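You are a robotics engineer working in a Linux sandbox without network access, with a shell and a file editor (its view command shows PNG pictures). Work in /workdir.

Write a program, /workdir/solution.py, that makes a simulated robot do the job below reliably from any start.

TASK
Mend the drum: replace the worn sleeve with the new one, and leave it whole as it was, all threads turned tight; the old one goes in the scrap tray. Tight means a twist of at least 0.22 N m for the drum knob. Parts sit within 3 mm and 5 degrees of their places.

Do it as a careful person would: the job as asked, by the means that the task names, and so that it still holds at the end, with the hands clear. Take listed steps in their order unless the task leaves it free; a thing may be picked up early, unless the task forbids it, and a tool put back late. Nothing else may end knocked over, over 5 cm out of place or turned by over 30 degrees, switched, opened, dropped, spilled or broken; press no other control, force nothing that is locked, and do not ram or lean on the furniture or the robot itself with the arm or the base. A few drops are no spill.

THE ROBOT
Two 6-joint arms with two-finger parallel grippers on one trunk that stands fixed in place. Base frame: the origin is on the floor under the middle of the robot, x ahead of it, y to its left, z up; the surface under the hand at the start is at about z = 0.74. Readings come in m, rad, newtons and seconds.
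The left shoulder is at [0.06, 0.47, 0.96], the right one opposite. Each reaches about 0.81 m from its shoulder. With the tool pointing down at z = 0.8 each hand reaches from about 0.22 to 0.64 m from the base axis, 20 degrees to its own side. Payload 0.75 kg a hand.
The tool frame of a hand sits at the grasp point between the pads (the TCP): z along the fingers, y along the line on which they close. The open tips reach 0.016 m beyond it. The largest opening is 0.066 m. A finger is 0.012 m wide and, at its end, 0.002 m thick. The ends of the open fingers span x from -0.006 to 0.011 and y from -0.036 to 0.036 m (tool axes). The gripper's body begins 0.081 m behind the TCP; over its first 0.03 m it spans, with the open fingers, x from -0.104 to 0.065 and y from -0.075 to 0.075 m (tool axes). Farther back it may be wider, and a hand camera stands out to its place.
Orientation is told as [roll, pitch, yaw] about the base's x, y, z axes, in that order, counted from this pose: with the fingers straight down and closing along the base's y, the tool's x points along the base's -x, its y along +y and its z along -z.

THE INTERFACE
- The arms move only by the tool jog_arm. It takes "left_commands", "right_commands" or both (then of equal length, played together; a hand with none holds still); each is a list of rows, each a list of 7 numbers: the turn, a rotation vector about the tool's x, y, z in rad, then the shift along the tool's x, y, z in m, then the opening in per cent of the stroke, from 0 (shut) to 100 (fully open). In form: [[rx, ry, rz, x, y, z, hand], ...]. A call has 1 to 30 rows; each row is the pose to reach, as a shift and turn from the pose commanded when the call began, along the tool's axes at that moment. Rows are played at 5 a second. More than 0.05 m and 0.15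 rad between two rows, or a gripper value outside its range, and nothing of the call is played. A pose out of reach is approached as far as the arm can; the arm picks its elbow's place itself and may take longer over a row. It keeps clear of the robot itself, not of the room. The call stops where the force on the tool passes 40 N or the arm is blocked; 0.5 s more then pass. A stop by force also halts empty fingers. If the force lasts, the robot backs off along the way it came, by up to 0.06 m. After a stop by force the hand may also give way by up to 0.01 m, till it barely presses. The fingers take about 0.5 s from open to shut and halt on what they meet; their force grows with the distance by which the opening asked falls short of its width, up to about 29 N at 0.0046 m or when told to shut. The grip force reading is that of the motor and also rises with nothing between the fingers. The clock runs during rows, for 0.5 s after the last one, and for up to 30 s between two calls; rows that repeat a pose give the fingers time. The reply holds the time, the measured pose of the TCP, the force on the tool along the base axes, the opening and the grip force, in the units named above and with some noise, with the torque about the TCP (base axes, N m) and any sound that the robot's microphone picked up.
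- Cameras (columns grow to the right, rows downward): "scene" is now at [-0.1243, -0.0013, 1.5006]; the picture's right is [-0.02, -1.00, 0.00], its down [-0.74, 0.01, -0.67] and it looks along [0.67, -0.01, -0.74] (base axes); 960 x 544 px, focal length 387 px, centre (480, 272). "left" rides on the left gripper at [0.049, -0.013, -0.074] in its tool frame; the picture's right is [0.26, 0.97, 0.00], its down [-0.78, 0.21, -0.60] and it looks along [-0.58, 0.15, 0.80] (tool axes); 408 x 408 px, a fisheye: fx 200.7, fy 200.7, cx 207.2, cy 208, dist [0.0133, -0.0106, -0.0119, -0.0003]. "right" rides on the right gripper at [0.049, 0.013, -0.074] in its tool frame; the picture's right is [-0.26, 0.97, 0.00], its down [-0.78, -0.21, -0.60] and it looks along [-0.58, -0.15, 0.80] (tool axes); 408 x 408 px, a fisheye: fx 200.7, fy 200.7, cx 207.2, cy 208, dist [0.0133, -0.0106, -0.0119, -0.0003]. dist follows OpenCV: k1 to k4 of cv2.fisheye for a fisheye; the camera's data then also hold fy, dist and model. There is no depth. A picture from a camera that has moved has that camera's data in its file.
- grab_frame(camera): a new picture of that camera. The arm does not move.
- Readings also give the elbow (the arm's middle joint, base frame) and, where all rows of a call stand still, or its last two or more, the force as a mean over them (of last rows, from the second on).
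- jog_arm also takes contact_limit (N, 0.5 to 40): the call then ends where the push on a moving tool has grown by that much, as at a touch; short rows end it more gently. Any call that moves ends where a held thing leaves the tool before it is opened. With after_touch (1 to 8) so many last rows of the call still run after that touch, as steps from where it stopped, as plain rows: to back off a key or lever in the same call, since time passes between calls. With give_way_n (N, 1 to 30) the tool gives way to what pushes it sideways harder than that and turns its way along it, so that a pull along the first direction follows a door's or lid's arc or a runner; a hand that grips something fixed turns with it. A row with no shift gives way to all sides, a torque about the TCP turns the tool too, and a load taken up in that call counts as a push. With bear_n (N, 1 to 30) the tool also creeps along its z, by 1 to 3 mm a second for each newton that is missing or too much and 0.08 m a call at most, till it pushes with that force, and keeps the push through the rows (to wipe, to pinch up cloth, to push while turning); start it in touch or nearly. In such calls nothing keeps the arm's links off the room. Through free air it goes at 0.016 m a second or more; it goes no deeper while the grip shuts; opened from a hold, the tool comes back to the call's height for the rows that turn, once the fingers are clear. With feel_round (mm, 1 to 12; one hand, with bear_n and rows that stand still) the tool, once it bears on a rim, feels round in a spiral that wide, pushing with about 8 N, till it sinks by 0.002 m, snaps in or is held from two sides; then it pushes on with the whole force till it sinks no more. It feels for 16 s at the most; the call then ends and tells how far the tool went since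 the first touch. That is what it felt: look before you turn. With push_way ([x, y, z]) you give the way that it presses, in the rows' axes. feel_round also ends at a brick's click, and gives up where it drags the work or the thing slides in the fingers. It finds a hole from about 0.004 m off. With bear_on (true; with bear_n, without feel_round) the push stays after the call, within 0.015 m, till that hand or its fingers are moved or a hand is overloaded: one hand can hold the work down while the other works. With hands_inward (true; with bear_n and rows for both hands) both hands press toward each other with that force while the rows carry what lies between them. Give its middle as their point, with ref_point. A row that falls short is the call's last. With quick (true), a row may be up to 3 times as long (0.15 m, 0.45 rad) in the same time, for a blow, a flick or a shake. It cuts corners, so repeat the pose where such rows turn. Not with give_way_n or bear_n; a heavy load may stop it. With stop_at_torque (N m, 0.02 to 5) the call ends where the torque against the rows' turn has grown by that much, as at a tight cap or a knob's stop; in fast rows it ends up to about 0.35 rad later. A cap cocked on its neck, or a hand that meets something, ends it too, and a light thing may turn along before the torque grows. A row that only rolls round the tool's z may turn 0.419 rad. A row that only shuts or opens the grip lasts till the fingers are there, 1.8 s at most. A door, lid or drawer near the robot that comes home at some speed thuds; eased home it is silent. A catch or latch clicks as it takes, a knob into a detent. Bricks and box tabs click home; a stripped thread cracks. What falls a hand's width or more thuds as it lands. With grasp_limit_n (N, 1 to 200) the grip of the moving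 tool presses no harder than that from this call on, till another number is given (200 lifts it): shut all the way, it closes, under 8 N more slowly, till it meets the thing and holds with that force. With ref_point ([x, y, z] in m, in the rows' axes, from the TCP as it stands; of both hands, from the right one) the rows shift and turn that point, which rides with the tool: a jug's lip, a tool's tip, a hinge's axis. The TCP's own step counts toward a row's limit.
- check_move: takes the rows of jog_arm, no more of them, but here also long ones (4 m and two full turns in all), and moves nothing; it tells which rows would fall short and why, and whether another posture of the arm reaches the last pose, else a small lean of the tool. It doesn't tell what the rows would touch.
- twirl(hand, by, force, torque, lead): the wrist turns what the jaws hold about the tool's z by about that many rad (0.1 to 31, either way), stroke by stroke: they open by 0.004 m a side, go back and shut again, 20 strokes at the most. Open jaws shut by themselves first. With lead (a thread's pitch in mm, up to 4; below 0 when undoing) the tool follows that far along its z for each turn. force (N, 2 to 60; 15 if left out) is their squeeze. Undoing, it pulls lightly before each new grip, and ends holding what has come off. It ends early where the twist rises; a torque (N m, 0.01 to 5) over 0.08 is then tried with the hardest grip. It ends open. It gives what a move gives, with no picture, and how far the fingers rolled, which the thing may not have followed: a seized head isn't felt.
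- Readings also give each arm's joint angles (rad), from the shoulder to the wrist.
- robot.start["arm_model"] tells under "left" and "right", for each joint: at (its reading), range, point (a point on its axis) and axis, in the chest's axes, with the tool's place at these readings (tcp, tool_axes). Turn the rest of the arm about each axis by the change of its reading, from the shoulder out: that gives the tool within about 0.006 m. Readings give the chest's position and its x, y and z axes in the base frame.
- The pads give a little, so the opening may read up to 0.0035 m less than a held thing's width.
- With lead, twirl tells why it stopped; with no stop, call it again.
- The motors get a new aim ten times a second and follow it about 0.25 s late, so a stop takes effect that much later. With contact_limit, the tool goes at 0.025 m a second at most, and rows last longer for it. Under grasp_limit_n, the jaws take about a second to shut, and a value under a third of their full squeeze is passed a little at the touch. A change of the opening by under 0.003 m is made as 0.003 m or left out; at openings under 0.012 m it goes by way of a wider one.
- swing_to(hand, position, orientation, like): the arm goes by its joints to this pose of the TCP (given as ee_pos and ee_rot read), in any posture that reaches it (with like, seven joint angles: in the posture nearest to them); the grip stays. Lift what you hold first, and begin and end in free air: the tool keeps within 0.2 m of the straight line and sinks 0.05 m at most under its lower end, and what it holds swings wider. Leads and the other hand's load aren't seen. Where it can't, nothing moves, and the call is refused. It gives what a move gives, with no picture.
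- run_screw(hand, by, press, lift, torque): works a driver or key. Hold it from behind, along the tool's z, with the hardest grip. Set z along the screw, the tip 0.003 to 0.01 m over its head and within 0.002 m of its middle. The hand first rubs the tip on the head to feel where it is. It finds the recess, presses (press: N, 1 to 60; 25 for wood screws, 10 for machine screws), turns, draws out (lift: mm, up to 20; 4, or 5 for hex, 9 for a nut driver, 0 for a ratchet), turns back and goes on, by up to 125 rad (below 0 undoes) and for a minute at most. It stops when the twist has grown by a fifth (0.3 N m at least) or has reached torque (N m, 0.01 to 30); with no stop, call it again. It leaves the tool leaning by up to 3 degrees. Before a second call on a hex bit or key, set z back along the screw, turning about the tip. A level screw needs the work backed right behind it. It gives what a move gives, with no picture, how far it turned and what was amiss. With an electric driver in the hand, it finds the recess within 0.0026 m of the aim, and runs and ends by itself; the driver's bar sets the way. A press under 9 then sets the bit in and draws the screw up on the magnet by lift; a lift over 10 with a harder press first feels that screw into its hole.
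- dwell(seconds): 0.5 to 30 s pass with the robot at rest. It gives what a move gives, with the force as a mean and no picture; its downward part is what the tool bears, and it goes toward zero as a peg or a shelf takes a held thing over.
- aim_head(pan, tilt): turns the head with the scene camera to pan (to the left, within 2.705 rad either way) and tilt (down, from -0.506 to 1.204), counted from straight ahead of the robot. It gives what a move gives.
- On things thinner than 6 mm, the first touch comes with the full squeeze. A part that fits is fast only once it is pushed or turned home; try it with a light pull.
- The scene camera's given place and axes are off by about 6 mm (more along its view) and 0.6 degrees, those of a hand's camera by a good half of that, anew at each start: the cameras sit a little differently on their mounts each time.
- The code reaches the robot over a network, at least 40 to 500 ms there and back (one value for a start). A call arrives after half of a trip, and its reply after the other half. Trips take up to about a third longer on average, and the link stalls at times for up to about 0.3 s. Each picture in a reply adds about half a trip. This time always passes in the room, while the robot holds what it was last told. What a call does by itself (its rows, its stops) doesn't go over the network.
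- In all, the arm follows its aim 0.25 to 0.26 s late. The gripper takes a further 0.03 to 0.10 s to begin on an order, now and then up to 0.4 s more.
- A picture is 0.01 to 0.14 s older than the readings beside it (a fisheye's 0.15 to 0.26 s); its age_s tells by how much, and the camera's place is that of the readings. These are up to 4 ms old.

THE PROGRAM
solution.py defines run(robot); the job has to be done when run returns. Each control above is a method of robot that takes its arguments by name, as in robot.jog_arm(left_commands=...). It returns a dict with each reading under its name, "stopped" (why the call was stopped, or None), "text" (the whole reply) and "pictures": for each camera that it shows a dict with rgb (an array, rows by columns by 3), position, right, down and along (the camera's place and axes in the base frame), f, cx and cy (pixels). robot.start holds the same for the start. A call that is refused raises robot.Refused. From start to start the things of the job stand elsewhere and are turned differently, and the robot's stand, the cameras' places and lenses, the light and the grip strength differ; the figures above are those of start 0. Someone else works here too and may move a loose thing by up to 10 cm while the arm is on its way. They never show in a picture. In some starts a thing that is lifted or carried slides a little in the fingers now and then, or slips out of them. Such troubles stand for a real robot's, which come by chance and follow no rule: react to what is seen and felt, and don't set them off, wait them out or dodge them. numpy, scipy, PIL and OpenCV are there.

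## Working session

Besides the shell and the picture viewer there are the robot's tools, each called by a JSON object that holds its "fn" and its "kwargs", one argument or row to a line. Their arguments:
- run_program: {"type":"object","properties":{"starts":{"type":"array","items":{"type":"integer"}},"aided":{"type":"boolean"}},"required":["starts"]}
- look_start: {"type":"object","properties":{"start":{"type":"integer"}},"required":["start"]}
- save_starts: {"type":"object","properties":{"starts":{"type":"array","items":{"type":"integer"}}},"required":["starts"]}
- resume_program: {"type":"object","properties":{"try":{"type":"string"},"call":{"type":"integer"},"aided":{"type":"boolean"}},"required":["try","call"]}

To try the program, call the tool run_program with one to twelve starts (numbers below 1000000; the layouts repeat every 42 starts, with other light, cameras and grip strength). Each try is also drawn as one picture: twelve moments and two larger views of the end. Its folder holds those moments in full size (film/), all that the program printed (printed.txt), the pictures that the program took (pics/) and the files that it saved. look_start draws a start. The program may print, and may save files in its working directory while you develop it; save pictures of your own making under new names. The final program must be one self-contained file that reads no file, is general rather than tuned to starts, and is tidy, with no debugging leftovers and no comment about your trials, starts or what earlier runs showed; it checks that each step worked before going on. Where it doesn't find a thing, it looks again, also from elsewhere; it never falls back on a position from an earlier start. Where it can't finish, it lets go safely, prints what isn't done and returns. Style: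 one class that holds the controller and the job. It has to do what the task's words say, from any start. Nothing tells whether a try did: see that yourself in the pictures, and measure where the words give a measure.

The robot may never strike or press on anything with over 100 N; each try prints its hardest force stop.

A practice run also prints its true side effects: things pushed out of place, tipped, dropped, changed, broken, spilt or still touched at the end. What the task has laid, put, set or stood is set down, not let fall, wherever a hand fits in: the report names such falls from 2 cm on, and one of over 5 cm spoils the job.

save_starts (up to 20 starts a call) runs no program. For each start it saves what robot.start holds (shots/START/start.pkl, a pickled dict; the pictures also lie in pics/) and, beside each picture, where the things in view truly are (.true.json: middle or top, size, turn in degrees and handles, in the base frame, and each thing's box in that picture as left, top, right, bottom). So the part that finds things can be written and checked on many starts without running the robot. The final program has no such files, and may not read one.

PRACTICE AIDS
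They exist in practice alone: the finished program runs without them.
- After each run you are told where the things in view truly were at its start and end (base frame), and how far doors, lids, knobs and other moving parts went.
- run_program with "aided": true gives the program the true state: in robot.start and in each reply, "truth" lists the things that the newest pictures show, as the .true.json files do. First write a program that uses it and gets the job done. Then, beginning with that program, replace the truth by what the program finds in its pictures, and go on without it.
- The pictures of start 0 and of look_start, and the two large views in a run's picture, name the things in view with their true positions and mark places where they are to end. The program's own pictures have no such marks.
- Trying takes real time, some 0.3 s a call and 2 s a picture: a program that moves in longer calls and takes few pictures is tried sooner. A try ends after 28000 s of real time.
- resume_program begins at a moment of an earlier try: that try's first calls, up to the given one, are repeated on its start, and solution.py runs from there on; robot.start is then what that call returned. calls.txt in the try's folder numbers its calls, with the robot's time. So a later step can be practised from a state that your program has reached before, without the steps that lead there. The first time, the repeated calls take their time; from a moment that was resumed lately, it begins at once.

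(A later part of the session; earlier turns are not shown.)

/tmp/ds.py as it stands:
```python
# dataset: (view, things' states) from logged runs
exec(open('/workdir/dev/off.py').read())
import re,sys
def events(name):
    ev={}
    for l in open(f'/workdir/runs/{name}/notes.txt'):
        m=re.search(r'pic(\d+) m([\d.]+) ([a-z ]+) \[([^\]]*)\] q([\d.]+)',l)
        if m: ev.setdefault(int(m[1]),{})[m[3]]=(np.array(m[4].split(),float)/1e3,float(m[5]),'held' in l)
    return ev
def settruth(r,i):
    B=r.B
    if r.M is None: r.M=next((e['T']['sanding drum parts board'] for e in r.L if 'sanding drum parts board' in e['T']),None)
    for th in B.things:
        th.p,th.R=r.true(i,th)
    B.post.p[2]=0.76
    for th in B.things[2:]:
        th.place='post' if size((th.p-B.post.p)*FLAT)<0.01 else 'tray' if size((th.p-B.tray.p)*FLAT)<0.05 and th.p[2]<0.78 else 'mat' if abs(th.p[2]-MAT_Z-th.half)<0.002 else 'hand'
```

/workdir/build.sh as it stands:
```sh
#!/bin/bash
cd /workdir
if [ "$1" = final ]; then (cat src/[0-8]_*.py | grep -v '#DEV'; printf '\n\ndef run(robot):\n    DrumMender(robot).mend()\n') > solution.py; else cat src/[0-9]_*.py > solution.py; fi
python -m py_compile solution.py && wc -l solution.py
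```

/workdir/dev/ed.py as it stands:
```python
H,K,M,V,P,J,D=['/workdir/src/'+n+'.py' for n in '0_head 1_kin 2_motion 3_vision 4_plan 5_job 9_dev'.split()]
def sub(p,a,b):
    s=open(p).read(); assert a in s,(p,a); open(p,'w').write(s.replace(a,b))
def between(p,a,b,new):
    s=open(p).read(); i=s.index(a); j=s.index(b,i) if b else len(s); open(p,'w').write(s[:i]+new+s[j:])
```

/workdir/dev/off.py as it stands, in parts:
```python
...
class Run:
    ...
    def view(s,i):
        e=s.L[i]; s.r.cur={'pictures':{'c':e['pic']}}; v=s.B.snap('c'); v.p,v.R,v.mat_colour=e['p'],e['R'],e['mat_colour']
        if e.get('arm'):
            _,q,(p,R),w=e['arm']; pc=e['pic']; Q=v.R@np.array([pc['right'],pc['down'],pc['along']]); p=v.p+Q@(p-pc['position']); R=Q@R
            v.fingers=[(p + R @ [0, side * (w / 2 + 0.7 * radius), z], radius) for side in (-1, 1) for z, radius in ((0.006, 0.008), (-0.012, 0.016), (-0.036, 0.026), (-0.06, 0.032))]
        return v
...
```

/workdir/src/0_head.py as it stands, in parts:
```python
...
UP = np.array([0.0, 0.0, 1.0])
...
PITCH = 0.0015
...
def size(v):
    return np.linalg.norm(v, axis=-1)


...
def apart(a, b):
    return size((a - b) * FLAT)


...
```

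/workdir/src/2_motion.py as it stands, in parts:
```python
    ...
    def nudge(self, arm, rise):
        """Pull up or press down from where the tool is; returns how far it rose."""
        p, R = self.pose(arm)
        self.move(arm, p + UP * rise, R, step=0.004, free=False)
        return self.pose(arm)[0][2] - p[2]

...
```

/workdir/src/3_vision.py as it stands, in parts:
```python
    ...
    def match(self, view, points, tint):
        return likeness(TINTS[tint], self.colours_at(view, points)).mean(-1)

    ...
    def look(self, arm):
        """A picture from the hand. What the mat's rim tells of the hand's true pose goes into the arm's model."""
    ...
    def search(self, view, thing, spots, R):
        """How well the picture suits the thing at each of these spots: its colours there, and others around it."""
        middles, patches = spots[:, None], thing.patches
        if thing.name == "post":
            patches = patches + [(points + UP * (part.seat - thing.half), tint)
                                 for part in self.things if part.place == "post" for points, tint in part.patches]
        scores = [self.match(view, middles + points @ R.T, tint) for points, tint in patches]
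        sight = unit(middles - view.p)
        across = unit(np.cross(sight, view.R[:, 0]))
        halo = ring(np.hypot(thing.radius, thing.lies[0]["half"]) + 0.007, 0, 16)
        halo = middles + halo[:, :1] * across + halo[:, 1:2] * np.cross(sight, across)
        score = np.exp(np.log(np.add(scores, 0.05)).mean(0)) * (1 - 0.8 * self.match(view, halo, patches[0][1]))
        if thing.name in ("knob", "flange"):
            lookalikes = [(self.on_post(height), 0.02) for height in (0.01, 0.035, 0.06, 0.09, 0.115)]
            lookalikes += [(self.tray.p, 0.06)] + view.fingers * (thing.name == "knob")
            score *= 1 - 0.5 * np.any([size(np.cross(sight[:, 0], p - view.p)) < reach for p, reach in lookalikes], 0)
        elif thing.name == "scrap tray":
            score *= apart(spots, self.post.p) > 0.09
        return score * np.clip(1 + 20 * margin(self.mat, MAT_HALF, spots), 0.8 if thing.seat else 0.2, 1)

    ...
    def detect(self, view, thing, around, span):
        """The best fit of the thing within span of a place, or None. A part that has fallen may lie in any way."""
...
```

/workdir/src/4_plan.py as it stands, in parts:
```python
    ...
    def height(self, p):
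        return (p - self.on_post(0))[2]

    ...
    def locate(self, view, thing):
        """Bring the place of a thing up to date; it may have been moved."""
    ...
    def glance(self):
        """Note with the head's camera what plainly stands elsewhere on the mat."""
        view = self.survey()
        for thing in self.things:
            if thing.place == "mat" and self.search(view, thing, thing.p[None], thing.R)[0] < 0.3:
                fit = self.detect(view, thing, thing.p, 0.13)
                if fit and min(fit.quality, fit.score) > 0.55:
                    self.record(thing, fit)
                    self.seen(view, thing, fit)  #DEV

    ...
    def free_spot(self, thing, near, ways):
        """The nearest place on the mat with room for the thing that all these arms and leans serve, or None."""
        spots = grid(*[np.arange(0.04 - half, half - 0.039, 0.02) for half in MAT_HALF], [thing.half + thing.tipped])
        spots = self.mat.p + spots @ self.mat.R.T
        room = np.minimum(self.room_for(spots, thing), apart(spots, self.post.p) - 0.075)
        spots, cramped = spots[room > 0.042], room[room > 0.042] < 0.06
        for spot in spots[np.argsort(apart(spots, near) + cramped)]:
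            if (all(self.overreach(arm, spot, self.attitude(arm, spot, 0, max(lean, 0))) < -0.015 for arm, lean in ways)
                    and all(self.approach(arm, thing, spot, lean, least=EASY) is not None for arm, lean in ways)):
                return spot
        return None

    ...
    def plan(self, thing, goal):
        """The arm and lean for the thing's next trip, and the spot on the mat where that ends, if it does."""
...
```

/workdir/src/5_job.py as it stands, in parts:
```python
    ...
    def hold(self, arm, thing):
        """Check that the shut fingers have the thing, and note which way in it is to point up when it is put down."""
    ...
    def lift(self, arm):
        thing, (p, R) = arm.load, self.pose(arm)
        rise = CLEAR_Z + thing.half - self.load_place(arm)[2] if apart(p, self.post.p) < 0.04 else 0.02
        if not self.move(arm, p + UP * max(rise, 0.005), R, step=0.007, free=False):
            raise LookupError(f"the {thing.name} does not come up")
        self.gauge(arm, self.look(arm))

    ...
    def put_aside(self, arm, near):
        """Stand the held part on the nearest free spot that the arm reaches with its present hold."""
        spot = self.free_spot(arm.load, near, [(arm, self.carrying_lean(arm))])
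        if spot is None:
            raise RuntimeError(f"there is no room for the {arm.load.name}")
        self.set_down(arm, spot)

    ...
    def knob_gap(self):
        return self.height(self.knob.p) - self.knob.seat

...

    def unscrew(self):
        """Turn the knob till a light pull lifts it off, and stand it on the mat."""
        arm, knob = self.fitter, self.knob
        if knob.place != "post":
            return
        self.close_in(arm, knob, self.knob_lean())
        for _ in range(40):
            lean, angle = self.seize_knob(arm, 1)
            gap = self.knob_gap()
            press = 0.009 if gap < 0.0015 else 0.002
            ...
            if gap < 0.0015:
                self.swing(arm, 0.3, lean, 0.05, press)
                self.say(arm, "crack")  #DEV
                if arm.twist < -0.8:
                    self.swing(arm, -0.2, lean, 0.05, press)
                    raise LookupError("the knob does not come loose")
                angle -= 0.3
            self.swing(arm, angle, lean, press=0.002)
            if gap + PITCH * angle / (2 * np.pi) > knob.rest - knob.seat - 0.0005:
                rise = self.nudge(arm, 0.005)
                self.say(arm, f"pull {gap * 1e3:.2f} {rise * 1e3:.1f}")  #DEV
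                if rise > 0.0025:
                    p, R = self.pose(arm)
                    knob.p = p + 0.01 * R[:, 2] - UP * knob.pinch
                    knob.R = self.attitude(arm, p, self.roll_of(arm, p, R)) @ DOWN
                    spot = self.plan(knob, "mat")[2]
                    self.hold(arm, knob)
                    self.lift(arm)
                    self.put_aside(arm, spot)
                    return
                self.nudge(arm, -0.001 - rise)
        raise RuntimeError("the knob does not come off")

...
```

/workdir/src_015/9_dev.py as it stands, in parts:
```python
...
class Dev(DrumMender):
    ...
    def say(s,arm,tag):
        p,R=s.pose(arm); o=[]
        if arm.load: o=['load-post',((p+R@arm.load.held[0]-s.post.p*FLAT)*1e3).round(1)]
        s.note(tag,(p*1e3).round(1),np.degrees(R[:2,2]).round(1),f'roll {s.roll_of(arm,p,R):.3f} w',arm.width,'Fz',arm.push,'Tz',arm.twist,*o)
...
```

```bash
cd /workdir && cat > /tmp/e1.py <<'EOF'
exec(open('dev/ed.py').read())
sub(J,'''    def unscrew(self):
''','''    def pull_knob(self, arm):
        """Pull lightly, and look whether the knob comes up without the post. If not, the pull is taken back."""
        rise = self.nudge(arm, 0.005)
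        self.say(arm, f"pull {self.knob_gap() * 1e3:.2f} {rise * 1e3:.1f}")  #DEV
        if rise > 0.0025:
            self.knob.p = self.knob.p + UP * rise
            self.locate(self.look(arm), self.knob)
            if self.height(self.knob.p) > self.knob.rest + 0.0022:
                return True
        self.nudge(arm, -0.001 - rise)
        return False

    def unscrew(self):
''')
between(J,'''            if gap + PITCH * angle / (2 * np.pi) > knob.rest - knob.seat - 0.0005:
''','''        raise RuntimeError("the knob does not come off")''','''            if gap + PITCH * angle / (2 * np.pi) > knob.rest - knob.seat and self.pull_knob(arm):
                spot = self.plan(knob, "mat")[2]
                self.hold(arm, knob)
                self.lift(arm)
                self.put_aside(arm, spot)
                return
''')
sub(P,'''        spots, cramped = spots[room > 0.042], room[room > 0.042] < 0.06
        for spot in spots[np.argsort(apart(spots, near) + cramped)]:
''','''        cramped = (room < 0.06) | np.any([apart(spots, arm.points[1]) < 0.28 for arm, _ in ways], 0)
        for spot in spots[room > 0.042][np.argsort((apart(spots, near) + cramped)[room > 0.042])]:
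''')
sub(V,'''        scores = [self.match(view, middles + points @ R.T, tint) for points, tint in patches]
''','''        scores = [self.match(view, middles + points @ R.T, tint) for points, tint in patches]
        if thing.name == "post":
            scores = [scores[0], np.sort(scores[1:], 0)[-2:].mean(0)]
''')
EOF
python /tmp/e1.py; cat > /tmp/c5.py <<'EOF'
# post detection from an offset, on logged hand and scene views
exec(open('/tmp/ds.py').read())
S={};rng=np.random.default_rng(0)
for f in sorted(glob.glob('runs/'+sys.argv[1])):
    name=f[5:]; r=Run(name); B=r.B; ev=events(name)
    for i in range(2,len(r.L),int(sys.argv[2])):
        sc='dist' not in r.L[i]['pic']
        if not sc and 'post' not in ev.get(i,{}): continue
        if not np.any(r.L[i]['mat_colour']): continue
        try: settruth(r,i)
        except Exception: continue
        th=B.post; tp=th.p.copy(); a=rng.uniform(0,6.3); th.p=tp+0.09*np.array([np.cos(a),np.sin(a),0])
        v=r.view(i); ft=B.detect(v,th,th.p,0.13); n=sum(t.place=='post' for t in B.things); held=[t.name for t in B.things if t.place=='hand']
        old=B.search(v,th,th.p[None],th.R)[0]
        if not ft or size(ft.p-tp)>.008 or ft.quality<.45: print(name,i,sc,n,held,ft and ((ft.p-tp)*1e3,round(ft.quality,2),round(ft.score,2)))
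        if ft: S.setdefault((sc,n,bool(held)),[]).append((ft.score,ft.quality,old))
for k,a in sorted(S.items()): print(k,len(a),np.percentile(a,[0,10,50,100],axis=0).T.ravel())
EOF
timeout 550 python /tmp/c5.py '020_*' 3
```

```text
020_start16 23 False 3 [] (array([ 50.24, -36.17,  -2.  ]), np.float64(0.97), np.float64(0.42))
020_start19 71 False 3 [] (array([ 51.77, -34.11,  21.87]), np.float64(0.94), np.float64(0.37))
020_start27 29 False 3 [] (array([ 9.93, 13.56,  0.6 ]), np.float64(0.24), np.float64(0.47))
020_start7 23 False 3 [] (array([ 54.43, -27.75,  -2.  ]), np.float64(0.94), np.float64(0.41))
020_start9 23 False 3 [] (array([ 45.75, -37.97,  -0.78]), np.float64(0.96), np.float64(0.39))
(False, 1, False) 18 [0.47 0.47 0.69 0.8  0.65 0.66 0.77 0.97 0.12 0.13 0.17 0.29]
(False, 2, False) 18 [0.5  0.53 0.73 0.79 0.67 0.7  0.75 0.86 0.13 0.14 0.18 0.28]
(False, 3, False) 21 [0.37 0.41 0.6  0.71 0.24 0.69 0.78 0.97 0.15 0.17 0.23 0.36]
(False, 4, False) 88 [0.55 0.62 0.72 0.84 0.67 0.69 0.72 0.85 0.14 0.22 0.29 0.56]
(True, 0, False) 4 [0.73 0.75 0.79 0.81 0.69 0.72 0.82 0.86 0.14 0.15 0.2  0.34]
(True, 1, False) 7 [0.7  0.7  0.72 0.76 0.81 0.81 0.83 0.89 0.16 0.16 0.21 0.28]
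(True, 2, False) 6 [0.67 0.68 0.69 0.72 0.82 0.82 0.83 0.83 0.12 0.13 0.17 0.31]
(True, 3, False) 8 [0.6  0.6  0.62 0.68 0.78 0.81 0.83 0.85 0.15 0.16 0.27 0.32]
```

```bash
cd /workdir && python - <<'EOF'
exec(open('dev/ed.py').read())
sub(V,"scores = [scores[0], np.sort(scores[1:], 0)[-2:].mean(0)]","scores = [scores[0]] + [np.max(scores[1:], 0)] * 2")
EOF
timeout 550 python /tmp/c5.py '020_*' 3; grep -h " post \[" runs/020_*/notes.txt | grep -o " q[01]\.[0-9]*" | sort | uniq -c | head -12
```

```text
020_start27 29 False 3 [] (array([11.24, 19.94, -1.76]), np.float64(0.26), np.float64(0.61))
(False, 1, False) 18 [0.48 0.51 0.79 0.95 0.65 0.66 0.77 0.97 0.11 0.12 0.2  0.43]
(False, 2, False) 18 [0.48 0.51 0.83 0.91 0.67 0.7  0.75 0.86 0.11 0.13 0.19 0.39]
(False, 3, False) 21 [0.56 0.59 0.74 0.85 0.26 0.68 0.74 0.81 0.14 0.17 0.27 0.52]
(False, 4, False) 88 [0.53 0.63 0.75 0.87 0.67 0.69 0.72 0.85 0.12 0.26 0.35 0.73]
(True, 0, False) 4 [0.73 0.74 0.78 0.83 0.69 0.72 0.82 0.86 0.12 0.13 0.17 0.35]
(True, 1, False) 7 [0.71 0.72 0.8  0.82 0.81 0.81 0.83 0.89 0.16 0.18 0.26 0.35]
(True, 2, False) 6 [0.71 0.72 0.75 0.81 0.82 0.82 0.83 0.83 0.11 0.12 0.16 0.45]
(True, 3, False) 8 [0.59 0.65 0.7  0.81 0.79 0.81 0.83 0.85 0.15 0.15 0.3  0.41]
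      1  q0.06
      1  q0.26
      1  q0.61
      2  q0.62
      2  q0.65
     16  q0.67
     20  q0.68
     35  q0.69
      8  q0.70
     60  q0.71
     58  q0.72
      2  q0.73
```

```bash
cd /workdir && python - <<'EOF'
exec(open('dev/ed.py').read())
sub(P,"thing.R)[0] < 0.3:","thing.R)[0] < 0.45:")
EOF
cat /tmp/t1.py; ls shots | wc -l; timeout 560 python /tmp/t1.py 2>&1 | tail -50
```

```text
exec(open('/workdir/dev/off.py').read())
for s in range(40):
    d=start(s);T=truth(s);B=Off(Rb(d))
    ok=B.find_mat(0,0); m=T.get('sanding drum parts board')
    if not ok or not m: print(s,ok,'no truth'); continue
    out=[s,((B.mat.p-m['centre'])[:2]*1e3).round(),round(np.degrees(turn_of(B.mat.R)[2])-m['yaw']-90,1)]
    setmat(B,T); v=B.survey(); out+=['q%.2f'%v.fit.quality]; bad=0
    for th in (B.post,B.tray,B.new):
        t=time.time(); f=B.detect(v,th,B.mat.p+UP*th.half,.35)
        if not f: out+=[th.name,None]; bad=1; continue
        B.record(th,f)
        e=size((f.p-T[NAMES[th.name]]['centre'])[:2]*1e3); bad|=e>5 or f.quality<.5 or f.score<.35
        out+=[th.name[:4],int(e),f and '%.2f/%.2f'%(f.quality,f.score)]
    for A in B.arms:
        ok=B.calibrate_mount(A); v=B.look(A); out+=['|%.2f %.2f %d'%(B.noted[2],v.fit.quality,abs(v.fit.x[:3]).max()*1e3)]; bad|=B.noted[2]<.85 or abs(v.fit.x[:3]).max()>.013
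    if bad: print(*out)
print(time.time()-t,A.hand,{truth(s)['worn sleeve']['centre'][2] for s in range(40)})
40
7 True no truth
8 [ 5. -5.] -0.4 q0.67 post 3 0.86/0.88 scra 5 0.90/0.80 new  1 0.58/0.81 |0.93 0.74 4 |0.91 0.69 10
10 [-1.  2.] 0.3 q0.78 post 4 0.82/0.84 scra 2 0.96/0.91 new  6 0.57/0.93 |0.99 0.66 6 |0.99 0.47 3
13 True no truth
19 [-0. 22.] -0.4 q0.58 post 1 0.83/0.87 scra 1 0.85/0.95 new  3 0.63/0.95 |1.00 0.60 5 |1.00 0.28 14
20 [18. 14.] -0.4 q0.73 post 3 0.82/0.87 scra 17 0.90/0.86 new  3 0.67/0.95 |0.96 0.72 11 |1.00 0.52 7
22 [13. -2.] -0.3 q0.64 post 3 0.83/0.84 scra 3 0.96/0.97 new  5 0.68/0.92 |0.96 0.76 5 |1.00 0.54 5
25 [ 8. -8.] -0.9 q0.63 post 1 0.83/0.87 scra 1 0.88/0.93 new  2 0.67/0.95 |0.99 0.54 3 |1.00 0.38 26
27 [-11.  -4.] 0.4 q0.74 post 4 0.85/0.85 scra 2 0.81/0.73 new  5 0.64/0.93 |1.00 0.73 1 |1.00 0.49 3
34 [13. -4.] -0.5 q0.67 post 0 0.86/0.93 scra 5 0.94/0.83 new  2 0.64/0.89 |0.99 0.68 5 |1.00 0.58 4
35 [-5. -6.] -0.2 q0.56 post 2 0.83/0.85 scra 2 0.96/0.88 new  3 0.73/0.96 |1.00 0.47 16 |1.00 0.29 6
38 [-6. -0.] 0.1 q0.58 post 2 0.85/0.90 scra 1 0.85/0.88 new  5 0.69/0.92 |1.00 0.48 6 |1.00 0.45 3
0.718867301940918 0.1998078326793021 {0.801}
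```

```bash
cd /workdir && ./build.sh
```

```text
1338 solution.py
```

{"fn": "run_program", "kwargs": {
  "starts": [27,42,43,44,45,46,47,48,50,52,53,54],
  "aided": true
}}

```text
start 27: the program ran to its end; ended at 715 s after 548 calls; force stops 0; side effects: none; picture: runs/021_start27/film.png
truly, at the start (base frame, m): drum setting post middle [0.475, 0.136, 0.816], turned -130.0 degrees; wide steel flange middle [0.475, 0.136, 0.779], turned -130.0 degrees; new sleeve middle [0.419, 0.28, 0.769], turned 8.0 degrees; blue fine sleeve middle [0.475, 0.136, 0.839], turned -130.0 degrees; thick alloy flange middle [0.475, 0.136, 0.864], turned -130.0 degrees; drum knob middle [0.475, 0.136, 0.88], turned -130.0 degrees; worn sleeve middle [0.475, 0.136, 0.801], turned -130.0 degrees; scrap tray top [0.559, -0.175, 0.754], turned -90.0 degrees; sanding drum parts board middle [0.498, 0.074, 0.745], turned -90.0 degrees; scrap tray middle [0.559, -0.175, 0.764], turned -90.0 degrees
truly, at the end (base frame, m): drum setting post middle [0.478, 0.133, 0.816], turned -131.0 degrees; wide steel flange middle [0.477, 0.133, 0.779], turned -132.0 degrees; new sleeve middle [0.477, 0.133, 0.801], turned -8.0 degrees; blue fine sleeve middle [0.477, 0.133, 0.839], turned -132.0 degrees; thick alloy flange middle [0.477, 0.133, 0.863], turned -132.0 degrees; drum knob middle [0.478, 0.133, 0.88], turned 175.0 degrees; worn sleeve middle [0.559, -0.178, 0.773], turned -170.0 degrees; scrap tray top [0.559, -0.176, 0.754], turned -90.0 degrees
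The drum is mended, and the worn sleeve is in the scrap tray.

start 42: the program ran to its end; ended at 718 s after 517 calls; force stops 0; side effects: none; picture: runs/021_start42/film.png
truly, at the start (base frame, m): drum setting post middle [0.355, 0.092, 0.816], turned -106.0 degrees; wide steel flange middle [0.355, 0.092, 0.779], turned -106.0 degrees; new sleeve middle [0.487, 0.281, 0.769], turned -104.0 degrees; blue fine sleeve middle [0.355, 0.092, 0.839], turned -106.0 degrees; thick alloy flange middle [0.355, 0.092, 0.864], turned -106.0 degrees; drum knob middle [0.355, 0.092, 0.88], turned -106.0 degrees; worn sleeve middle [0.355, 0.092, 0.801], turned -106.0 degrees; scrap tray top [0.486, -0.165, 0.754], turned -88.0 degrees; sanding drum parts board middle [0.416, 0.082, 0.745], turned -88.0 degrees; scrap tray middle [0.486, -0.165, 0.764], turned -88.0 degrees
truly, at the end (base frame, m): drum setting post middle [0.358, 0.088, 0.816], turned -106.0 degrees; wide steel flange middle [0.358, 0.088, 0.779], turned -107.0 degrees; new sleeve middle [0.358, 0.088, 0.801], turned -133.0 degrees; blue fine sleeve middle [0.358, 0.088, 0.839], turned -108.0 degrees; thick alloy flange middle [0.358, 0.088, 0.863], turned -99.0 degrees; drum knob middle [0.358, 0.088, 0.88], turned -139.0 degrees; worn sleeve middle [0.484, -0.166, 0.773], turned -112.0 degrees; scrap tray top [0.486, -0.165, 0.754], turned -88.0 degrees
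The drum is mended, and the worn sleeve is in the scrap tray.

start 43: the program ran to its end; ended at 724 s after 460 calls; force stops 0; side effects: none; picture: runs/021_start43/film.png
truly, at the start (base frame, m): drum setting post middle [0.31, 0.28, 0.816], turned -149.0 degrees; wide steel flange middle [0.31, 0.28, 0.779], turned -149.0 degrees; new sleeve middle [0.332, 0.428, 0.769], turned -8.0 degrees; blue fine sleeve middle [0.31, 0.28, 0.839], turned -149.0 degrees; thick alloy flange middle [0.31, 0.28, 0.864], turned -149.0 degrees; drum knob middle [0.31, 0.28, 0.88], turned -149.0 degrees; worn sleeve middle [0.31, 0.28, 0.801], turned -149.0 degrees; scrap tray top [0.396, -0.041, 0.754], turned -93.0 degrees; sanding drum parts board middle [0.352, 0.212, 0.745], turned -93.0 degrees
truly, at the end (base frame, m): drum setting post middle [0.315, 0.277, 0.816], turned -149.0 degrees; wide steel flange middle [0.314, 0.277, 0.779], turned -150.0 degrees; new sleeve middle [0.314, 0.278, 0.801], turned -41.0 degrees; blue fine sleeve middle [0.314, 0.277, 0.839], turned -149.0 degrees; thick alloy flange middle [0.314, 0.277, 0.863], turned -142.0 degrees; drum knob middle [0.315, 0.277, 0.88], turned -79.0 degrees; worn sleeve middle [0.388, -0.042, 0.773], turned -93.0 degrees; scrap tray top [0.397, -0.042, 0.754], turned -94.0 degrees; sanding drum parts board middle [0.353, 0.211, 0.745], turned -94.0 degrees
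The drum is mended, and the worn sleeve is in the scrap tray.

start 44: the program ran to its end; ended at 834 s after 500 calls; force stops 0; side effects: none; picture: runs/021_start44/film.png
truly, at the start (base frame, m): drum setting post middle [0.321, 0.175, 0.816], turned -104.0 degrees; wide steel flange middle [0.321, 0.175, 0.779], turned -104.0 degrees; new sleeve middle [0.453, 0.18, 0.769], turned 23.0 degrees; blue fine sleeve middle [0.321, 0.175, 0.839], turned -104.0 degrees; thick alloy flange middle [0.321, 0.175, 0.864], turned -104.0 degrees; drum knob middle [0.321, 0.175, 0.88], turned -104.0 degrees; worn sleeve middle [0.321, 0.175, 0.801], turned -104.0 degrees; scrap tray top [0.443, -0.163, 0.754], turned -92.0 degrees; sanding drum parts board middle [0.39, 0.088, 0.745], turned -92.0 degrees; scrap tray middle [0.443, -0.163, 0.764], turned -92.0 degrees; sanding drum leaflet middle [0.734, -0.062, 0.873], turned -86.0 degrees
truly, at the end (base frame, m): drum setting post middle [0.325, 0.171, 0.816], turned -105.0 degrees; wide steel flange middle [0.325, 0.171, 0.779], turned -105.0 degrees; new sleeve middle [0.325, 0.171, 0.801], turned 9.0 degrees; blue fine sleeve middle [0.325, 0.171, 0.839], turned -101.0 degrees; thick alloy flange middle [0.325, 0.172, 0.863], turned -104.0 degrees; drum knob middle [0.325, 0.171, 0.88], turned -13.0 degrees; worn sleeve middle [0.442, -0.163, 0.773], turned -127.0 degrees; scrap tray top [0.443, -0.164, 0.754], turned -92.0 degrees
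The drum is mended, and the worn sleeve is in the scrap tray.

start 45: the simulator could not run this start; take another

start 46: the program ran to its end; ended at 625 s after 495 calls; force stops 0; side effects: none; picture: runs/021_start46/film.png
truly, at the start (base frame, m): drum setting post middle [0.428, 0.126, 0.816], turned -141.0 degrees; wide steel flange middle [0.428, 0.126, 0.779], turned -141.0 degrees; new sleeve middle [0.41, 0.282, 0.769], turned -74.0 degrees; blue fine sleeve middle [0.428, 0.126, 0.839], turned -141.0 degrees; thick alloy flange middle [0.428, 0.126, 0.864], turned -141.0 degrees; drum knob middle [0.428, 0.126, 0.88], turned -141.0 degrees; worn sleeve middle [0.428, 0.126, 0.801], turned -141.0 degrees; scrap tray top [0.42, -0.049, 0.754], turned -93.0 degrees; scrap tray middle [0.42, -0.049, 0.764], turned -93.0 degrees; sanding drum parts board middle [0.372, 0.204, 0.745], turned -93.0 degrees; sanding drum leaflet middle [0.695, 0.103, 0.873], turned -92.0 degrees
truly, at the end (base frame, m): drum setting post middle [0.431, 0.123, 0.816], turned -141.0 degrees; wide steel flange middle [0.431, 0.123, 0.779], turned -141.0 degrees; new sleeve middle [0.431, 0.123, 0.801], turned -90.0 degrees; blue fine sleeve middle [0.431, 0.124, 0.839], turned -141.0 degrees; thick alloy flange middle [0.431, 0.123, 0.863], turned -147.0 degrees; drum knob middle [0.431, 0.123, 0.88], turned -67.0 degrees; worn sleeve middle [0.42, -0.051, 0.773], turned -174.0 degrees; scrap tray top [0.42, -0.049, 0.754], turned -93.0 degrees; sanding drum parts board middle [0.373, 0.203, 0.745], turned -93.0 degrees
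The drum is mended, and the worn sleeve is in the scrap tray.

start 47: the simulator could not run this start; take another

start 48: the simulator could not run this start; take another

start 50: the program ran to its end; ended at 597 s after 450 calls; force stops 0; side effects: none; picture: runs/021_start50/film.png
truly, at the start (base frame, m): drum setting post middle [0.322, 0.107, 0.816], turned -79.0 degrees; wide steel flange middle [0.322, 0.107, 0.779], turned -79.0 degrees; new sleeve middle [0.444, 0.156, 0.769], turned -32.0 degrees; blue fine sleeve middle [0.322, 0.107, 0.839], turned -79.0 degrees; thick alloy flange middle [0.322, 0.107, 0.864], turned -79.0 degrees; drum knob middle [0.322, 0.107, 0.88], turned -79.0 degrees; worn sleeve middle [0.322, 0.107, 0.801], turned -79.0 degrees; scrap tray top [0.488, 0.053, 0.754], turned 0.0 degrees; sanding drum parts board middle [0.387, 0.045, 0.745], turned -88.0 degrees; scrap tray middle [0.488, 0.053, 0.764], turned 0.0 degrees; sanding drum leaflet middle [0.726, -0.12, 0.873], turned -85.0 degrees
truly, at the end (base frame, m): drum setting post middle [0.325, 0.105, 0.816], turned -79.0 degrees; wide steel flange middle [0.325, 0.104, 0.779], turned -79.0 degrees; new sleeve middle [0.325, 0.104, 0.801], turned -46.0 degrees; blue fine sleeve middle [0.325, 0.104, 0.839], turned -80.0 degrees; thick alloy flange middle [0.325, 0.104, 0.863], turned -78.0 degrees; drum knob middle [0.325, 0.105, 0.88], turned 30.0 degrees; worn sleeve middle [0.488, 0.052, 0.773], turned -69.0 degrees; scrap tray top [0.488, 0.053, 0.754], turned 0.0 degrees
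The drum is mended, and the worn sleeve is in the scrap tray.

start 52: the program ran to its end; ended at 1213 s after 672 calls; force stops 0; side effects: none; picture: runs/021_start52/film.png
truly, at the start (base frame, m): drum setting post middle [0.499, 0.081, 0.816], turned -67.0 degrees; wide steel flange middle [0.499, 0.081, 0.779], turned -67.0 degrees; new sleeve middle [0.459, 0.265, 0.769], turned -44.0 degrees; blue fine sleeve middle [0.499, 0.081, 0.839], turned -67.0 degrees; thick alloy flange middle [0.499, 0.081, 0.864], turned -67.0 degrees; drum knob middle [0.499, 0.081, 0.88], turned -67.0 degrees; worn sleeve middle [0.499, 0.081, 0.801], turned -67.0 degrees; scrap tray top [0.466, -0.141, 0.754], turned -92.0 degrees; scrap tray middle [0.466, -0.141, 0.764], turned -92.0 degrees; sanding drum parts board middle [0.413, 0.111, 0.745], turned -92.0 degrees; blue work t-shirt middle [0.712, 0.429, 0.784], its own corners (two of the hem, then the upper outer ends) [[0.618, 0.421, 0.743], [0.722, 0.447, 0.742], [0.631, 0.301, 0.752], [0.643, 0.489, 0.741]], the middle of its top edge [0.822, 0.397, 0.745], 12% lying open; sanding drum leaflet middle [0.729, 0.024, 0.873], turned -92.0 degrees
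truly, at the end (base frame, m): drum setting post middle [0.507, 0.074, 0.816], turned -71.0 degrees; wide steel flange middle [0.508, 0.074, 0.779], turned -70.0 degrees; new sleeve middle [0.508, 0.074, 0.801], turned -58.0 degrees; blue fine sleeve middle [0.508, 0.074, 0.839], turned -71.0 degrees; thick alloy flange middle [0.508, 0.074, 0.863], turned -69.0 degrees; drum knob middle [0.507, 0.074, 0.88], turned 151.0 degrees; worn sleeve middle [0.467, -0.141, 0.773], turned -107.0 degrees; scrap tray top [0.466, -0.141, 0.754], turned -92.0 degrees
The drum is mended, and the worn sleeve is in the scrap tray.

start 53: the program ran to its end; ended at 681 s after 526 calls; force stops 0; side effects: none; picture: runs/021_start53/film.png
truly, at the start (base frame, m): drum setting post middle [0.343, 0.173, 0.816], turned -99.0 degrees; wide steel flange middle [0.343, 0.173, 0.779], turned -99.0 degrees; new sleeve middle [0.503, 0.31, 0.769], turned 15.0 degrees; blue fine sleeve middle [0.343, 0.173, 0.839], turned -99.0 degrees; thick alloy flange middle [0.343, 0.173, 0.864], turned -99.0 degrees; drum knob middle [0.343, 0.173, 0.88], turned -99.0 degrees; worn sleeve middle [0.343, 0.173, 0.801], turned -99.0 degrees; scrap tray top [0.459, -0.076, 0.754], turned -88.0 degrees; scrap tray middle [0.459, -0.076, 0.764], turned -88.0 degrees; sanding drum parts board middle [0.391, 0.173, 0.745], turned -88.0 degrees
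truly, at the end (base frame, m): drum setting post middle [0.346, 0.17, 0.816], turned -98.0 degrees; wide steel flange middle [0.347, 0.169, 0.779], turned -98.0 degrees; new sleeve middle [0.347, 0.169, 0.801], turned -13.0 degrees; blue fine sleeve middle [0.346, 0.169, 0.839], turned -101.0 degrees; thick alloy flange middle [0.346, 0.169, 0.863], turned -93.0 degrees; drum knob middle [0.346, 0.17, 0.88], turned -132.0 degrees; worn sleeve middle [0.459, -0.074, 0.773], turned 97.0 degrees; scrap tray top [0.459, -0.076, 0.754], turned -88.0 degrees; sanding drum parts board middle [0.392, 0.172, 0.745], turned -88.0 degrees
The drum is mended, and the worn sleeve is in the scrap tray.

start 54: the program ran to its end; ended at 770 s after 485 calls; force stops 0; side effects: none; picture: runs/021_start54/film.png
truly, at the start (base frame, m): drum setting post middle [0.412, 0.203, 0.816], turned -135.0 degrees; wide steel flange middle [0.412, 0.203, 0.779], turned -135.0 degrees; new sleeve middle [0.398, 0.459, 0.769], turned 7.0 degrees; blue fine sleeve middle [0.412, 0.203, 0.839], turned -135.0 degrees; thick alloy flange middle [0.412, 0.203, 0.864], turned -135.0 degrees; drum knob middle [0.412, 0.203, 0.88], turned -135.0 degrees; worn sleeve middle [0.412, 0.203, 0.801], turned -135.0 degrees; scrap tray top [0.491, -0.063, 0.754], turned -91.0 degrees; scrap tray middle [0.491, -0.063, 0.764], turned -91.0 degrees; sanding drum parts board middle [0.437, 0.189, 0.745], turned -91.0 degrees
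truly, at the end (base frame, m): drum setting post middle [0.416, 0.2, 0.816], turned -135.0 degrees; wide steel flange middle [0.416, 0.2, 0.779], turned -136.0 degrees; new sleeve middle [0.415, 0.2, 0.801], turned -28.0 degrees; blue fine sleeve middle [0.415, 0.201, 0.839], turned -136.0 degrees; thick alloy flange middle [0.416, 0.2, 0.863], turned -137.0 degrees; drum knob middle [0.416, 0.2, 0.88], turned -85.0 degrees; worn sleeve middle [0.488, -0.063, 0.773], turned -174.0 degrees; scrap tray top [0.491, -0.063, 0.754], turned -91.0 degrees; sanding drum parts board middle [0.438, 0.188, 0.745], turned -91.0 degrees
The drum is mended, and the worn sleeve is in the scrap tray.
```

```bash
cd /workdir; ls runs | grep 021; for d in runs/021_*; do echo "== $d"; grep -h -E "TROUBLE|pull|wind|FINAL|FIND" $d/notes.txt 2>/dev/null | cut -c1-150 | sed -e 's/\[[ 0-9.-]*\] \[[ 0-9.-]*\] roll//' | tr '\n' ';'; echo; done; grep -h HEARD runs/021_*/notes.txt | cut -d' ' -f4- | cut -c1-110 | sed 's/row [0-9]*//' | sort | uniq -c
```

```text
021_start27
021_start42
021_start43
021_start44
021_start45
021_start46
021_start47
021_start48
021_start50
021_start52
021_start53
021_start54
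== runs/021_start27
125 t176 pull 8.80 7.0  2.587 w 0.0352 Fz -9.2 Tz 0.04;543 t704 wind [0.0, 0.06, 0.09, 0.38, 0.53, 0.7]  -0.467 w 0.0354 Fz 8.3 Tz 0.7;547 t710 FINAL -0.0007874331869928697;
== runs/021_start42
114 t177 pull 8.56 5.4  2.589 w 0.0351 Fz -8.4 Tz 0.05;512 t707 wind [0.0, 0.26, 0.48, 0.66]  -0.480 w 0.0354 Fz 4.4 Tz 0.66;516 t712 FINAL -0.0011541576641669882;
== runs/021_start43
103 t178 pull 8.18 4.2  2.579 w 0.0352 Fz -10.8 Tz -0.07;455 t712 wind [0.0, 0.23, 0.48, 0.63]  -0.777 w 0.0352 Fz 18.2 Tz 0.63;459 t718 FINAL -0.0006807755510035984;
== runs/021_start44
108 t194 pull 8.30 3.7  2.589 w 0.0354 Fz -11.0 Tz 0.01;495 t822 wind [0.0, 0.05, 0.07, 0.3, 0.41, 0.68, 0.77]  -0.485 w 0.0354 Fz 10.3 Tz 0.77;499 t828 FINAL -0.0007299026927234942;
== runs/021_start45
112 t169 pull 8.65 4.7  2.589 w 0.0354 Fz -10.7 Tz -0.02;
== runs/021_start46
112 t158 pull 7.93 3.7  2.579 w 0.0354 Fz -9.3 Tz -0.01;490 t616 wind [0.0, 0.27, 0.6, 0.61]  -0.466 w 0.0357 Fz 11.9 Tz 0.61;494 t620 FINAL -0.00041832744390896126;
== runs/021_start47
108 t206 pull 7.59 4.2  2.583 w 0.0352 Fz -8.5 Tz 0.03;
== runs/021_start48
105 t154 pull 7.78 6.9  2.581 w 0.0352 Fz -10.0 Tz 0.06;
== runs/021_start50
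101 t154 pull 8.14 5.1  2.591 w 0.0354 Fz -7.6 Tz -0.01;445 t586 wind [0.0, 0.21, 0.46, 0.61, 0.66]  -0.692 w 0.0357 Fz 13.5 Tz 0.66;449 t591 FINAL -0.0009487558967708476;
== runs/021_start52
168 t347 pull 8.45 0.0  1.105 w 0.0353 Fz -15.7 Tz -0.09;182 t370 pull 9.40 6.5  1.101 w 0.0355 Fz -8.0 Tz -0.13;615 t1121 wind [0.0, 0.13, 0.26, 0.49, 0.28, 0.16, 0.37, 0.16, 0.11, 0.4]  -0.727 w 0.0353 Fz 8.6 Tz 0.4;649 t1177 wind [0.0, 0.42, 0.35, 0.47, 0.35, 0.37, 0.43, 0.36, 0.33, 0.27]  0.730 w 0.0353 Fz 14.4 Tz 0.27;667 t1202 wind [0.0, 0.16, 0.46, 0.54, 0.67]  -0.293 w 0.0409 Fz -0.1 Tz 0.67;671 t1208 FINAL -0.0009679142512696859;
== runs/021_start53
113 t162 pull 8.59 3.9  2.583 w 0.0352 Fz -10.9 Tz -0.1;521 t671 wind [0.0, 0.31, 0.59, 0.65]  -0.472 w 0.0355 Fz 6.0 Tz 0.65;525 t676 FINAL -0.0010206121641110344;
== runs/021_start54
102 t179 pull 7.79 5.0  2.591 w 0.0352 Fz -10.8 Tz 0.07;480 t758 wind [0.0, 0.09, 0.42, 0.58, 0.69]  -0.880 w 0.0354 Fz 8.3 Tz 0.69;484 t764 FINAL -0.00026807463830696987;
      9 ['stopped in  (left hand): the torque grew by the amount asked; the commanded pose is now the measured on
```

View /workdir/runs/021_start52/film.png

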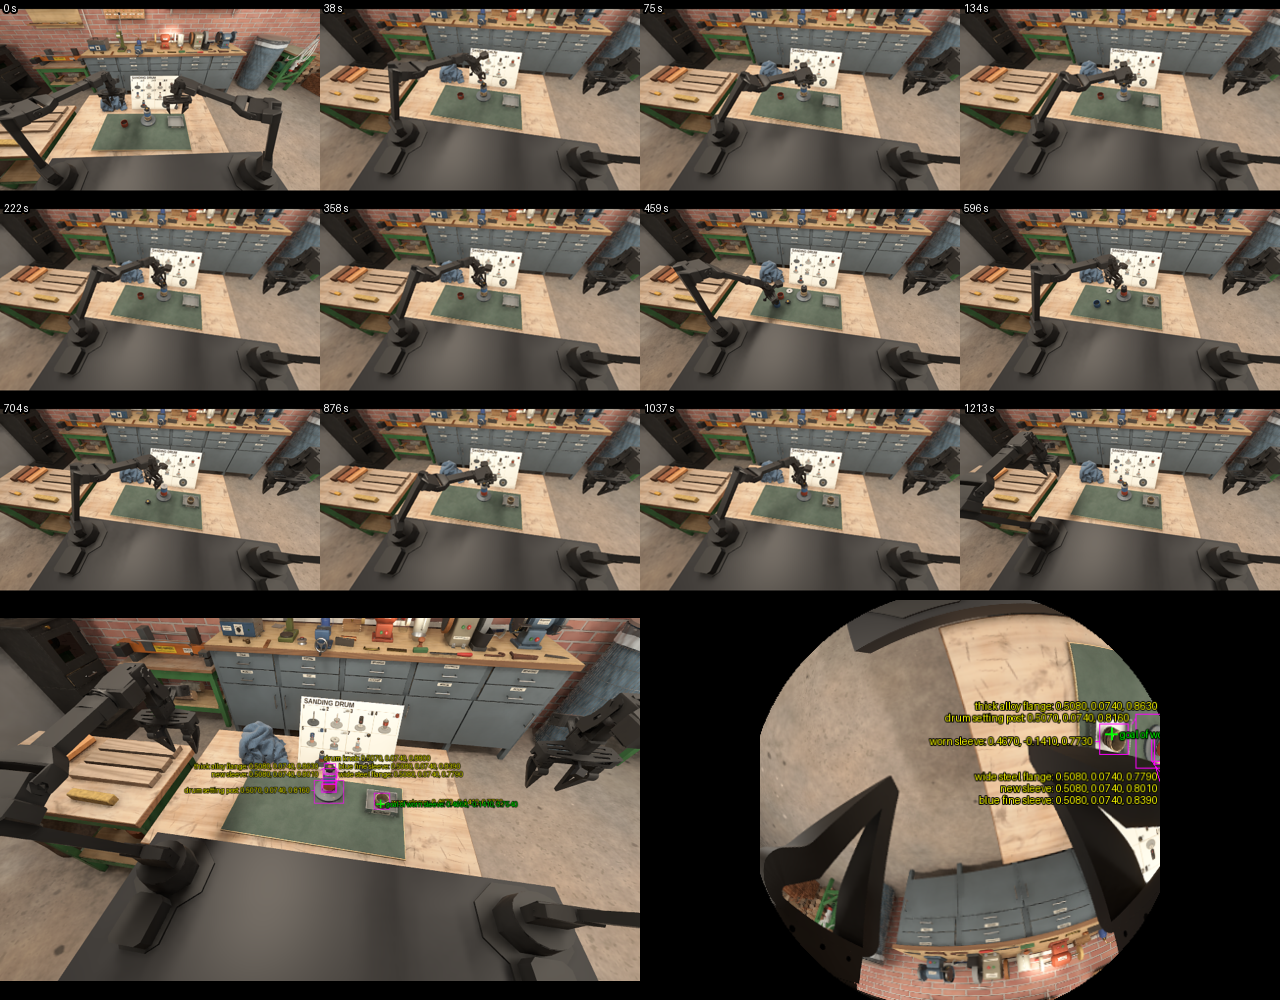

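```bash
cd /workdir && for s in 45 47 48; do echo "== $s"; ls -la --time-style=full-iso runs/021_start$s | head; tail -n 8 runs/021_start$s/notes.txt | cut -c1-200; tail -n 3 runs/021_start$s/calls.txt 2>/dev/null| cut -c1-200; cat runs/021_start$s/printed.txt; done; ls -la --time-style=full-iso runs/021_start46; sed -n '/^59[0-9] /,$p' runs/021_start52/notes.txt | cut -c1-200
```

```text
== 45
total 144
drwxr-xr-x  4 agent agent  4096 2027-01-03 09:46:42.309493031 +0000 .
drwxr-xr-x 73 agent agent  4096 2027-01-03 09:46:41.589493005 +0000 ..
drwxr-xr-x  2 agent agent 28672 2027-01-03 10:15:13.443358914 +0000 .link
-rw-r--r--  1 agent agent 17248 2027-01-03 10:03:41.265530273 +0000 notes.txt
drwxr-xr-x  2 agent agent 12288 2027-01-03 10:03:41.203522135 +0000 pics
-rw-r--r--  1 agent agent     0 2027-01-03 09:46:41.137492989 +0000 printed.txt
-rw-r--r--  1 agent agent 69578 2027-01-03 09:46:40.875747191 +0000 solution.py
431 t584   pic85 m0.56 post [394.5 -64.5 759.9] q0.72 true [0.395, -0.071, 0.816] -137.0 0
431 t584   pic85 m0.56 knob [393.8 -64.3 885.5] q0.90 true [0.395, -0.071, 0.885] -159.0 0
435 t591 screw 5.0 [394.5 -65.  894.3] [-0.1 -0.3] roll -2.584 w 0.0354 Fz 15.9 Tz 0.04
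439 t597   pic86 m0.57 post [394.6 -64.7 759.5] q0.76 true [0.395, -0.071, 0.816] -137.0 0
439 t597   pic86 m0.57 knob [393.8 -64.4 884.4] q0.92 true [0.395, -0.071, 0.884] -38.0 0
443 t604 screw 4.4 [394.2 -64.8 894.4] [ 0.  -0.3] roll -2.581 w 0.0354 Fz 8.0 Tz 0.09
447 t609   pic87 m0.58 post [394.4 -64.6 760.5] q0.76 true [0.395, -0.071, 0.816] -137.0 0
447 t609   pic87 m0.58 knob [393.9 -64.4 883.3] q0.92 true [0.395, -0.071, 0.883] 82.0 0
== 47
total 116
drwxr-xr-x  4 agent agent  4096 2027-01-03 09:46:25.505492417 +0000 .
drwxr-xr-x 73 agent agent  4096 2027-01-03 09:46:41.589493005 +0000 ..
drwxr-xr-x  2 agent agent 20480 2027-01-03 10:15:13.445370114 +0000 .link
-rw-r--r--  1 agent agent 13969 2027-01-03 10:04:42.673532518 +0000 notes.txt
drwxr-xr-x  2 agent agent  4096 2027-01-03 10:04:42.616290395 +0000 pics
-rw-r--r--  1 agent agent     0 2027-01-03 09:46:24.345492375 +0000 printed.txt
-rw-r--r--  1 agent agent 69578 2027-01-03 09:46:24.075902553 +0000 solution.py
378 t651   pic77 m0.24 post [421.2 147.8 760.3] q0.68 true [0.426, 0.151, 0.816] -76.0 0
378 t651   pic77 m0.24 knob [421.2 148.4 884.9] q0.83 true [0.426, 0.151, 0.885] -131.0 0
385 t664 screw 4.1 [422.  147.8 896.2] [ 0.4 -0.2] roll -2.582 w 0.0352 Fz 11.5 Tz 0.02
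389 t670   pic78 m0.25 post [421.2 147.5 760.1] q0.69 true [0.426, 0.151, 0.816] -76.0 0
389 t670   pic78 m0.25 knob [421.1 148.3 884.1] q0.90 true [0.426, 0.151, 0.884] -10.0 0
394 t680 screw 3.5 [422.3 147.5 894.3] [ 0.1 -0.2] roll -2.580 w 0.0355 Fz 8.0 Tz 0.07
398 t686   pic79 m0.25 post [421.4 147.6 760.2] q0.68 true [0.426, 0.15, 0.816] -76.0 0
398 t686   pic79 m0.25 knob [421.3 148.3 883. ] q0.90 true [0.426, 0.15, 0.883] 110.0 0
== 48
total 140
drwxr-xr-x  4 agent agent  4096 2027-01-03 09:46:42.213493028 +0000 .
drwxr-xr-x 73 agent agent  4096 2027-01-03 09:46:41.589493005 +0000 ..
drwxr-xr-x  2 agent agent 32768 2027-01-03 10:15:13.447478874 +0000 .link
-rw-r--r--  1 agent agent 15827 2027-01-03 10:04:59.001533115 +0000 notes.txt
drwxr-xr-x  2 agent agent 12288 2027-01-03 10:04:58.941101062 +0000 pics
-rw-r--r--  1 agent agent     0 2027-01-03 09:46:41.142458666 +0000 printed.txt
-rw-r--r--  1 agent agent 69578 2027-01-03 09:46:40.871450642 +0000 solution.py
426 t561   pic88 m0.57 post [369.7 139.6 760. ] q0.76 true [0.362, 0.126, 0.816] -130.0 0
426 t561   pic88 m0.57 knob [369.5 140.  882. ] q0.90 true [0.362, 0.126, 0.882] -135.0 0
446 t583 screw 1.5 [370.1 139.2 892.1] [-0.4 -0.3] roll -2.591 w 0.0352 Fz 13.0 Tz 0.05
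450 t588   pic89 m0.56 post [370.1 139.2 760.4] q0.79 true [0.363, 0.125, 0.816] -130.0 0
450 t588   pic89 m0.56 knob [370.  139.6 881. ] q0.88 true [0.363, 0.125, 0.881] -16.0 0
470 t610 screw 0.1 [370.9 138.9 892.7] [-0.5 -0.9] roll -2.579 w 0.0352 Fz 22.0 Tz 0.2
474 t615   pic90 m0.58 post [370.6 138.5 760. ] q0.79 true [0.363, 0.125, 0.816] -130.0 0
474 t615   pic90 m0.58 knob [370.7 139.  879.9] q0.88 true [0.363, 0.125, 0.88] 105.0 0
total 57080
drwxr-xr-x  4 agent agent     4096 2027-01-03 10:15:27.309556079 +0000 .
drwxr-xr-x 73 agent agent     4096 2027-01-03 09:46:41.589493005 +0000 ..
-rw-r--r--  1 agent agent     9810 1970-01-01 00:00:00.000000000 +0000 calls.txt
drwxr-xr-x  2 agent agent     4096 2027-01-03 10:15:27.197556075 +0000 film
-rw-r--r--  1 agent agent  1457599 1970-01-01 00:00:00.000000000 +0000 film.png
-rw-r--r--  1 agent agent 56855076 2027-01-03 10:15:13.425555571 +0000 log.pkl
-rw-r--r--  1 agent agent    16606 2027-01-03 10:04:55.357532981 +0000 notes.txt
drwxr-xr-x  2 agent agent    12288 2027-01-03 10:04:55.269337231 +0000 pics
-rw-r--r--  1 agent agent       62 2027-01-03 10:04:55.357532981 +0000 printed.txt
-rw-r--r--  1 agent agent    69578 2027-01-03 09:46:08.718004598 +0000 solution.py
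593 t1091 screw 1.0 [501.8  82.9 893.6] [ -3.6 -25. ] roll -0.991 w 0.0353 Fz 6.3 Tz 0.16
598 t1099   pic108 m0.15 post [500.8  76.5 760. ] q0.75 true [0.504, 0.076, 0.816] -67.0 0
598 t1099   pic108 m0.15 knob [498.7  78.  881.4] q0.64 true [0.504, 0.076, 0.88] -38.0 0
605 t1109 screw 0.9 [499.9  83.7 893.8] [  8.1 -32. ] roll -0.609 w 0.0353 Fz 6.2 Tz 0.47
615 t1121 wind [0.0, 0.13, 0.26, 0.49, 0.28, 0.16, 0.37, 0.16, 0.11, 0.4] [501.2  83.1 892.9] [  4.5 -33.4] roll -0.727 w 0.0353 Fz 8.6 Tz 0.4
620 t1129   pic109 m0.36 post [501.7  75.9 760. ] q0.78 true [0.505, 0.075, 0.816] -67.0 0
620 t1129   pic109 m0.36 knob [500.8  76.4 880.8] q0.67 true [0.505, 0.075, 0.88] -83.0 0
631 t1150 screw 0.3 [503.2  81.9 890.3] [ -5.8 -32.2] roll -1.035 w 0.0353 Fz 2.9 Tz 0.28
635 t1158   pic110 m0.63 post [502.   76.7 759.8] q0.76 true [0.506, 0.075, 0.816] -67.0 0
635 t1158   pic110 m0.63 knob [500.6  75.7 880.8] q0.79 true [0.506, 0.075, 0.88] -160.0 0
639 t1165 screw 0.6 [494.7  75.3 892.2] [32.5  3.7] roll 0.849 w 0.0353 Fz 2.1 Tz 0.36
649 t1177 wind [0.0, 0.42, 0.35, 0.47, 0.35, 0.37, 0.43, 0.36, 0.33, 0.27] [495.6  75.4 892. ] [33.3 -0.3] roll 0.730 w 0.0353 Fz 14.4 Tz 0.27
653 t1180   pic111 m0.60 post [503.   76.4 759.5] q0.76 true [0.507, 0.074, 0.816] -67.0 0
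653 t1180   pic111 m0.60 knob [502.1  75.8 880.5] q0.76 true [0.507, 0.074, 0.88] 179.0 0
662 t1196 HEARD ['stopped in row 3 (left hand): the torque grew by the amount asked; the commanded pose is now the measured one'] [12.3, -8.4, 5.2]
662 t1196 screw 0.5 [500.6  79.6 892.4] [ 17.7 -27.5] roll -0.262 w 0.0407 Fz 5.2 Tz -0.14
667 t1202 wind [0.0, 0.16, 0.46, 0.54, 0.67] [501.6  80.  892.5] [ 17.4 -28.9] roll -0.293 w 0.0409 Fz -0.1 Tz 0.67
671 t1208   pic112 m0.15 post [503.6  76.4 760. ] q0.73 true [0.507, 0.074, 0.816] -71.0 0
671 t1208   pic112 m0.15 knob [504.1  76.  879.6] q0.95 true [0.507, 0.074, 0.88] 151.0 0
671 t1208 FINAL -0.0009679142512696859
```

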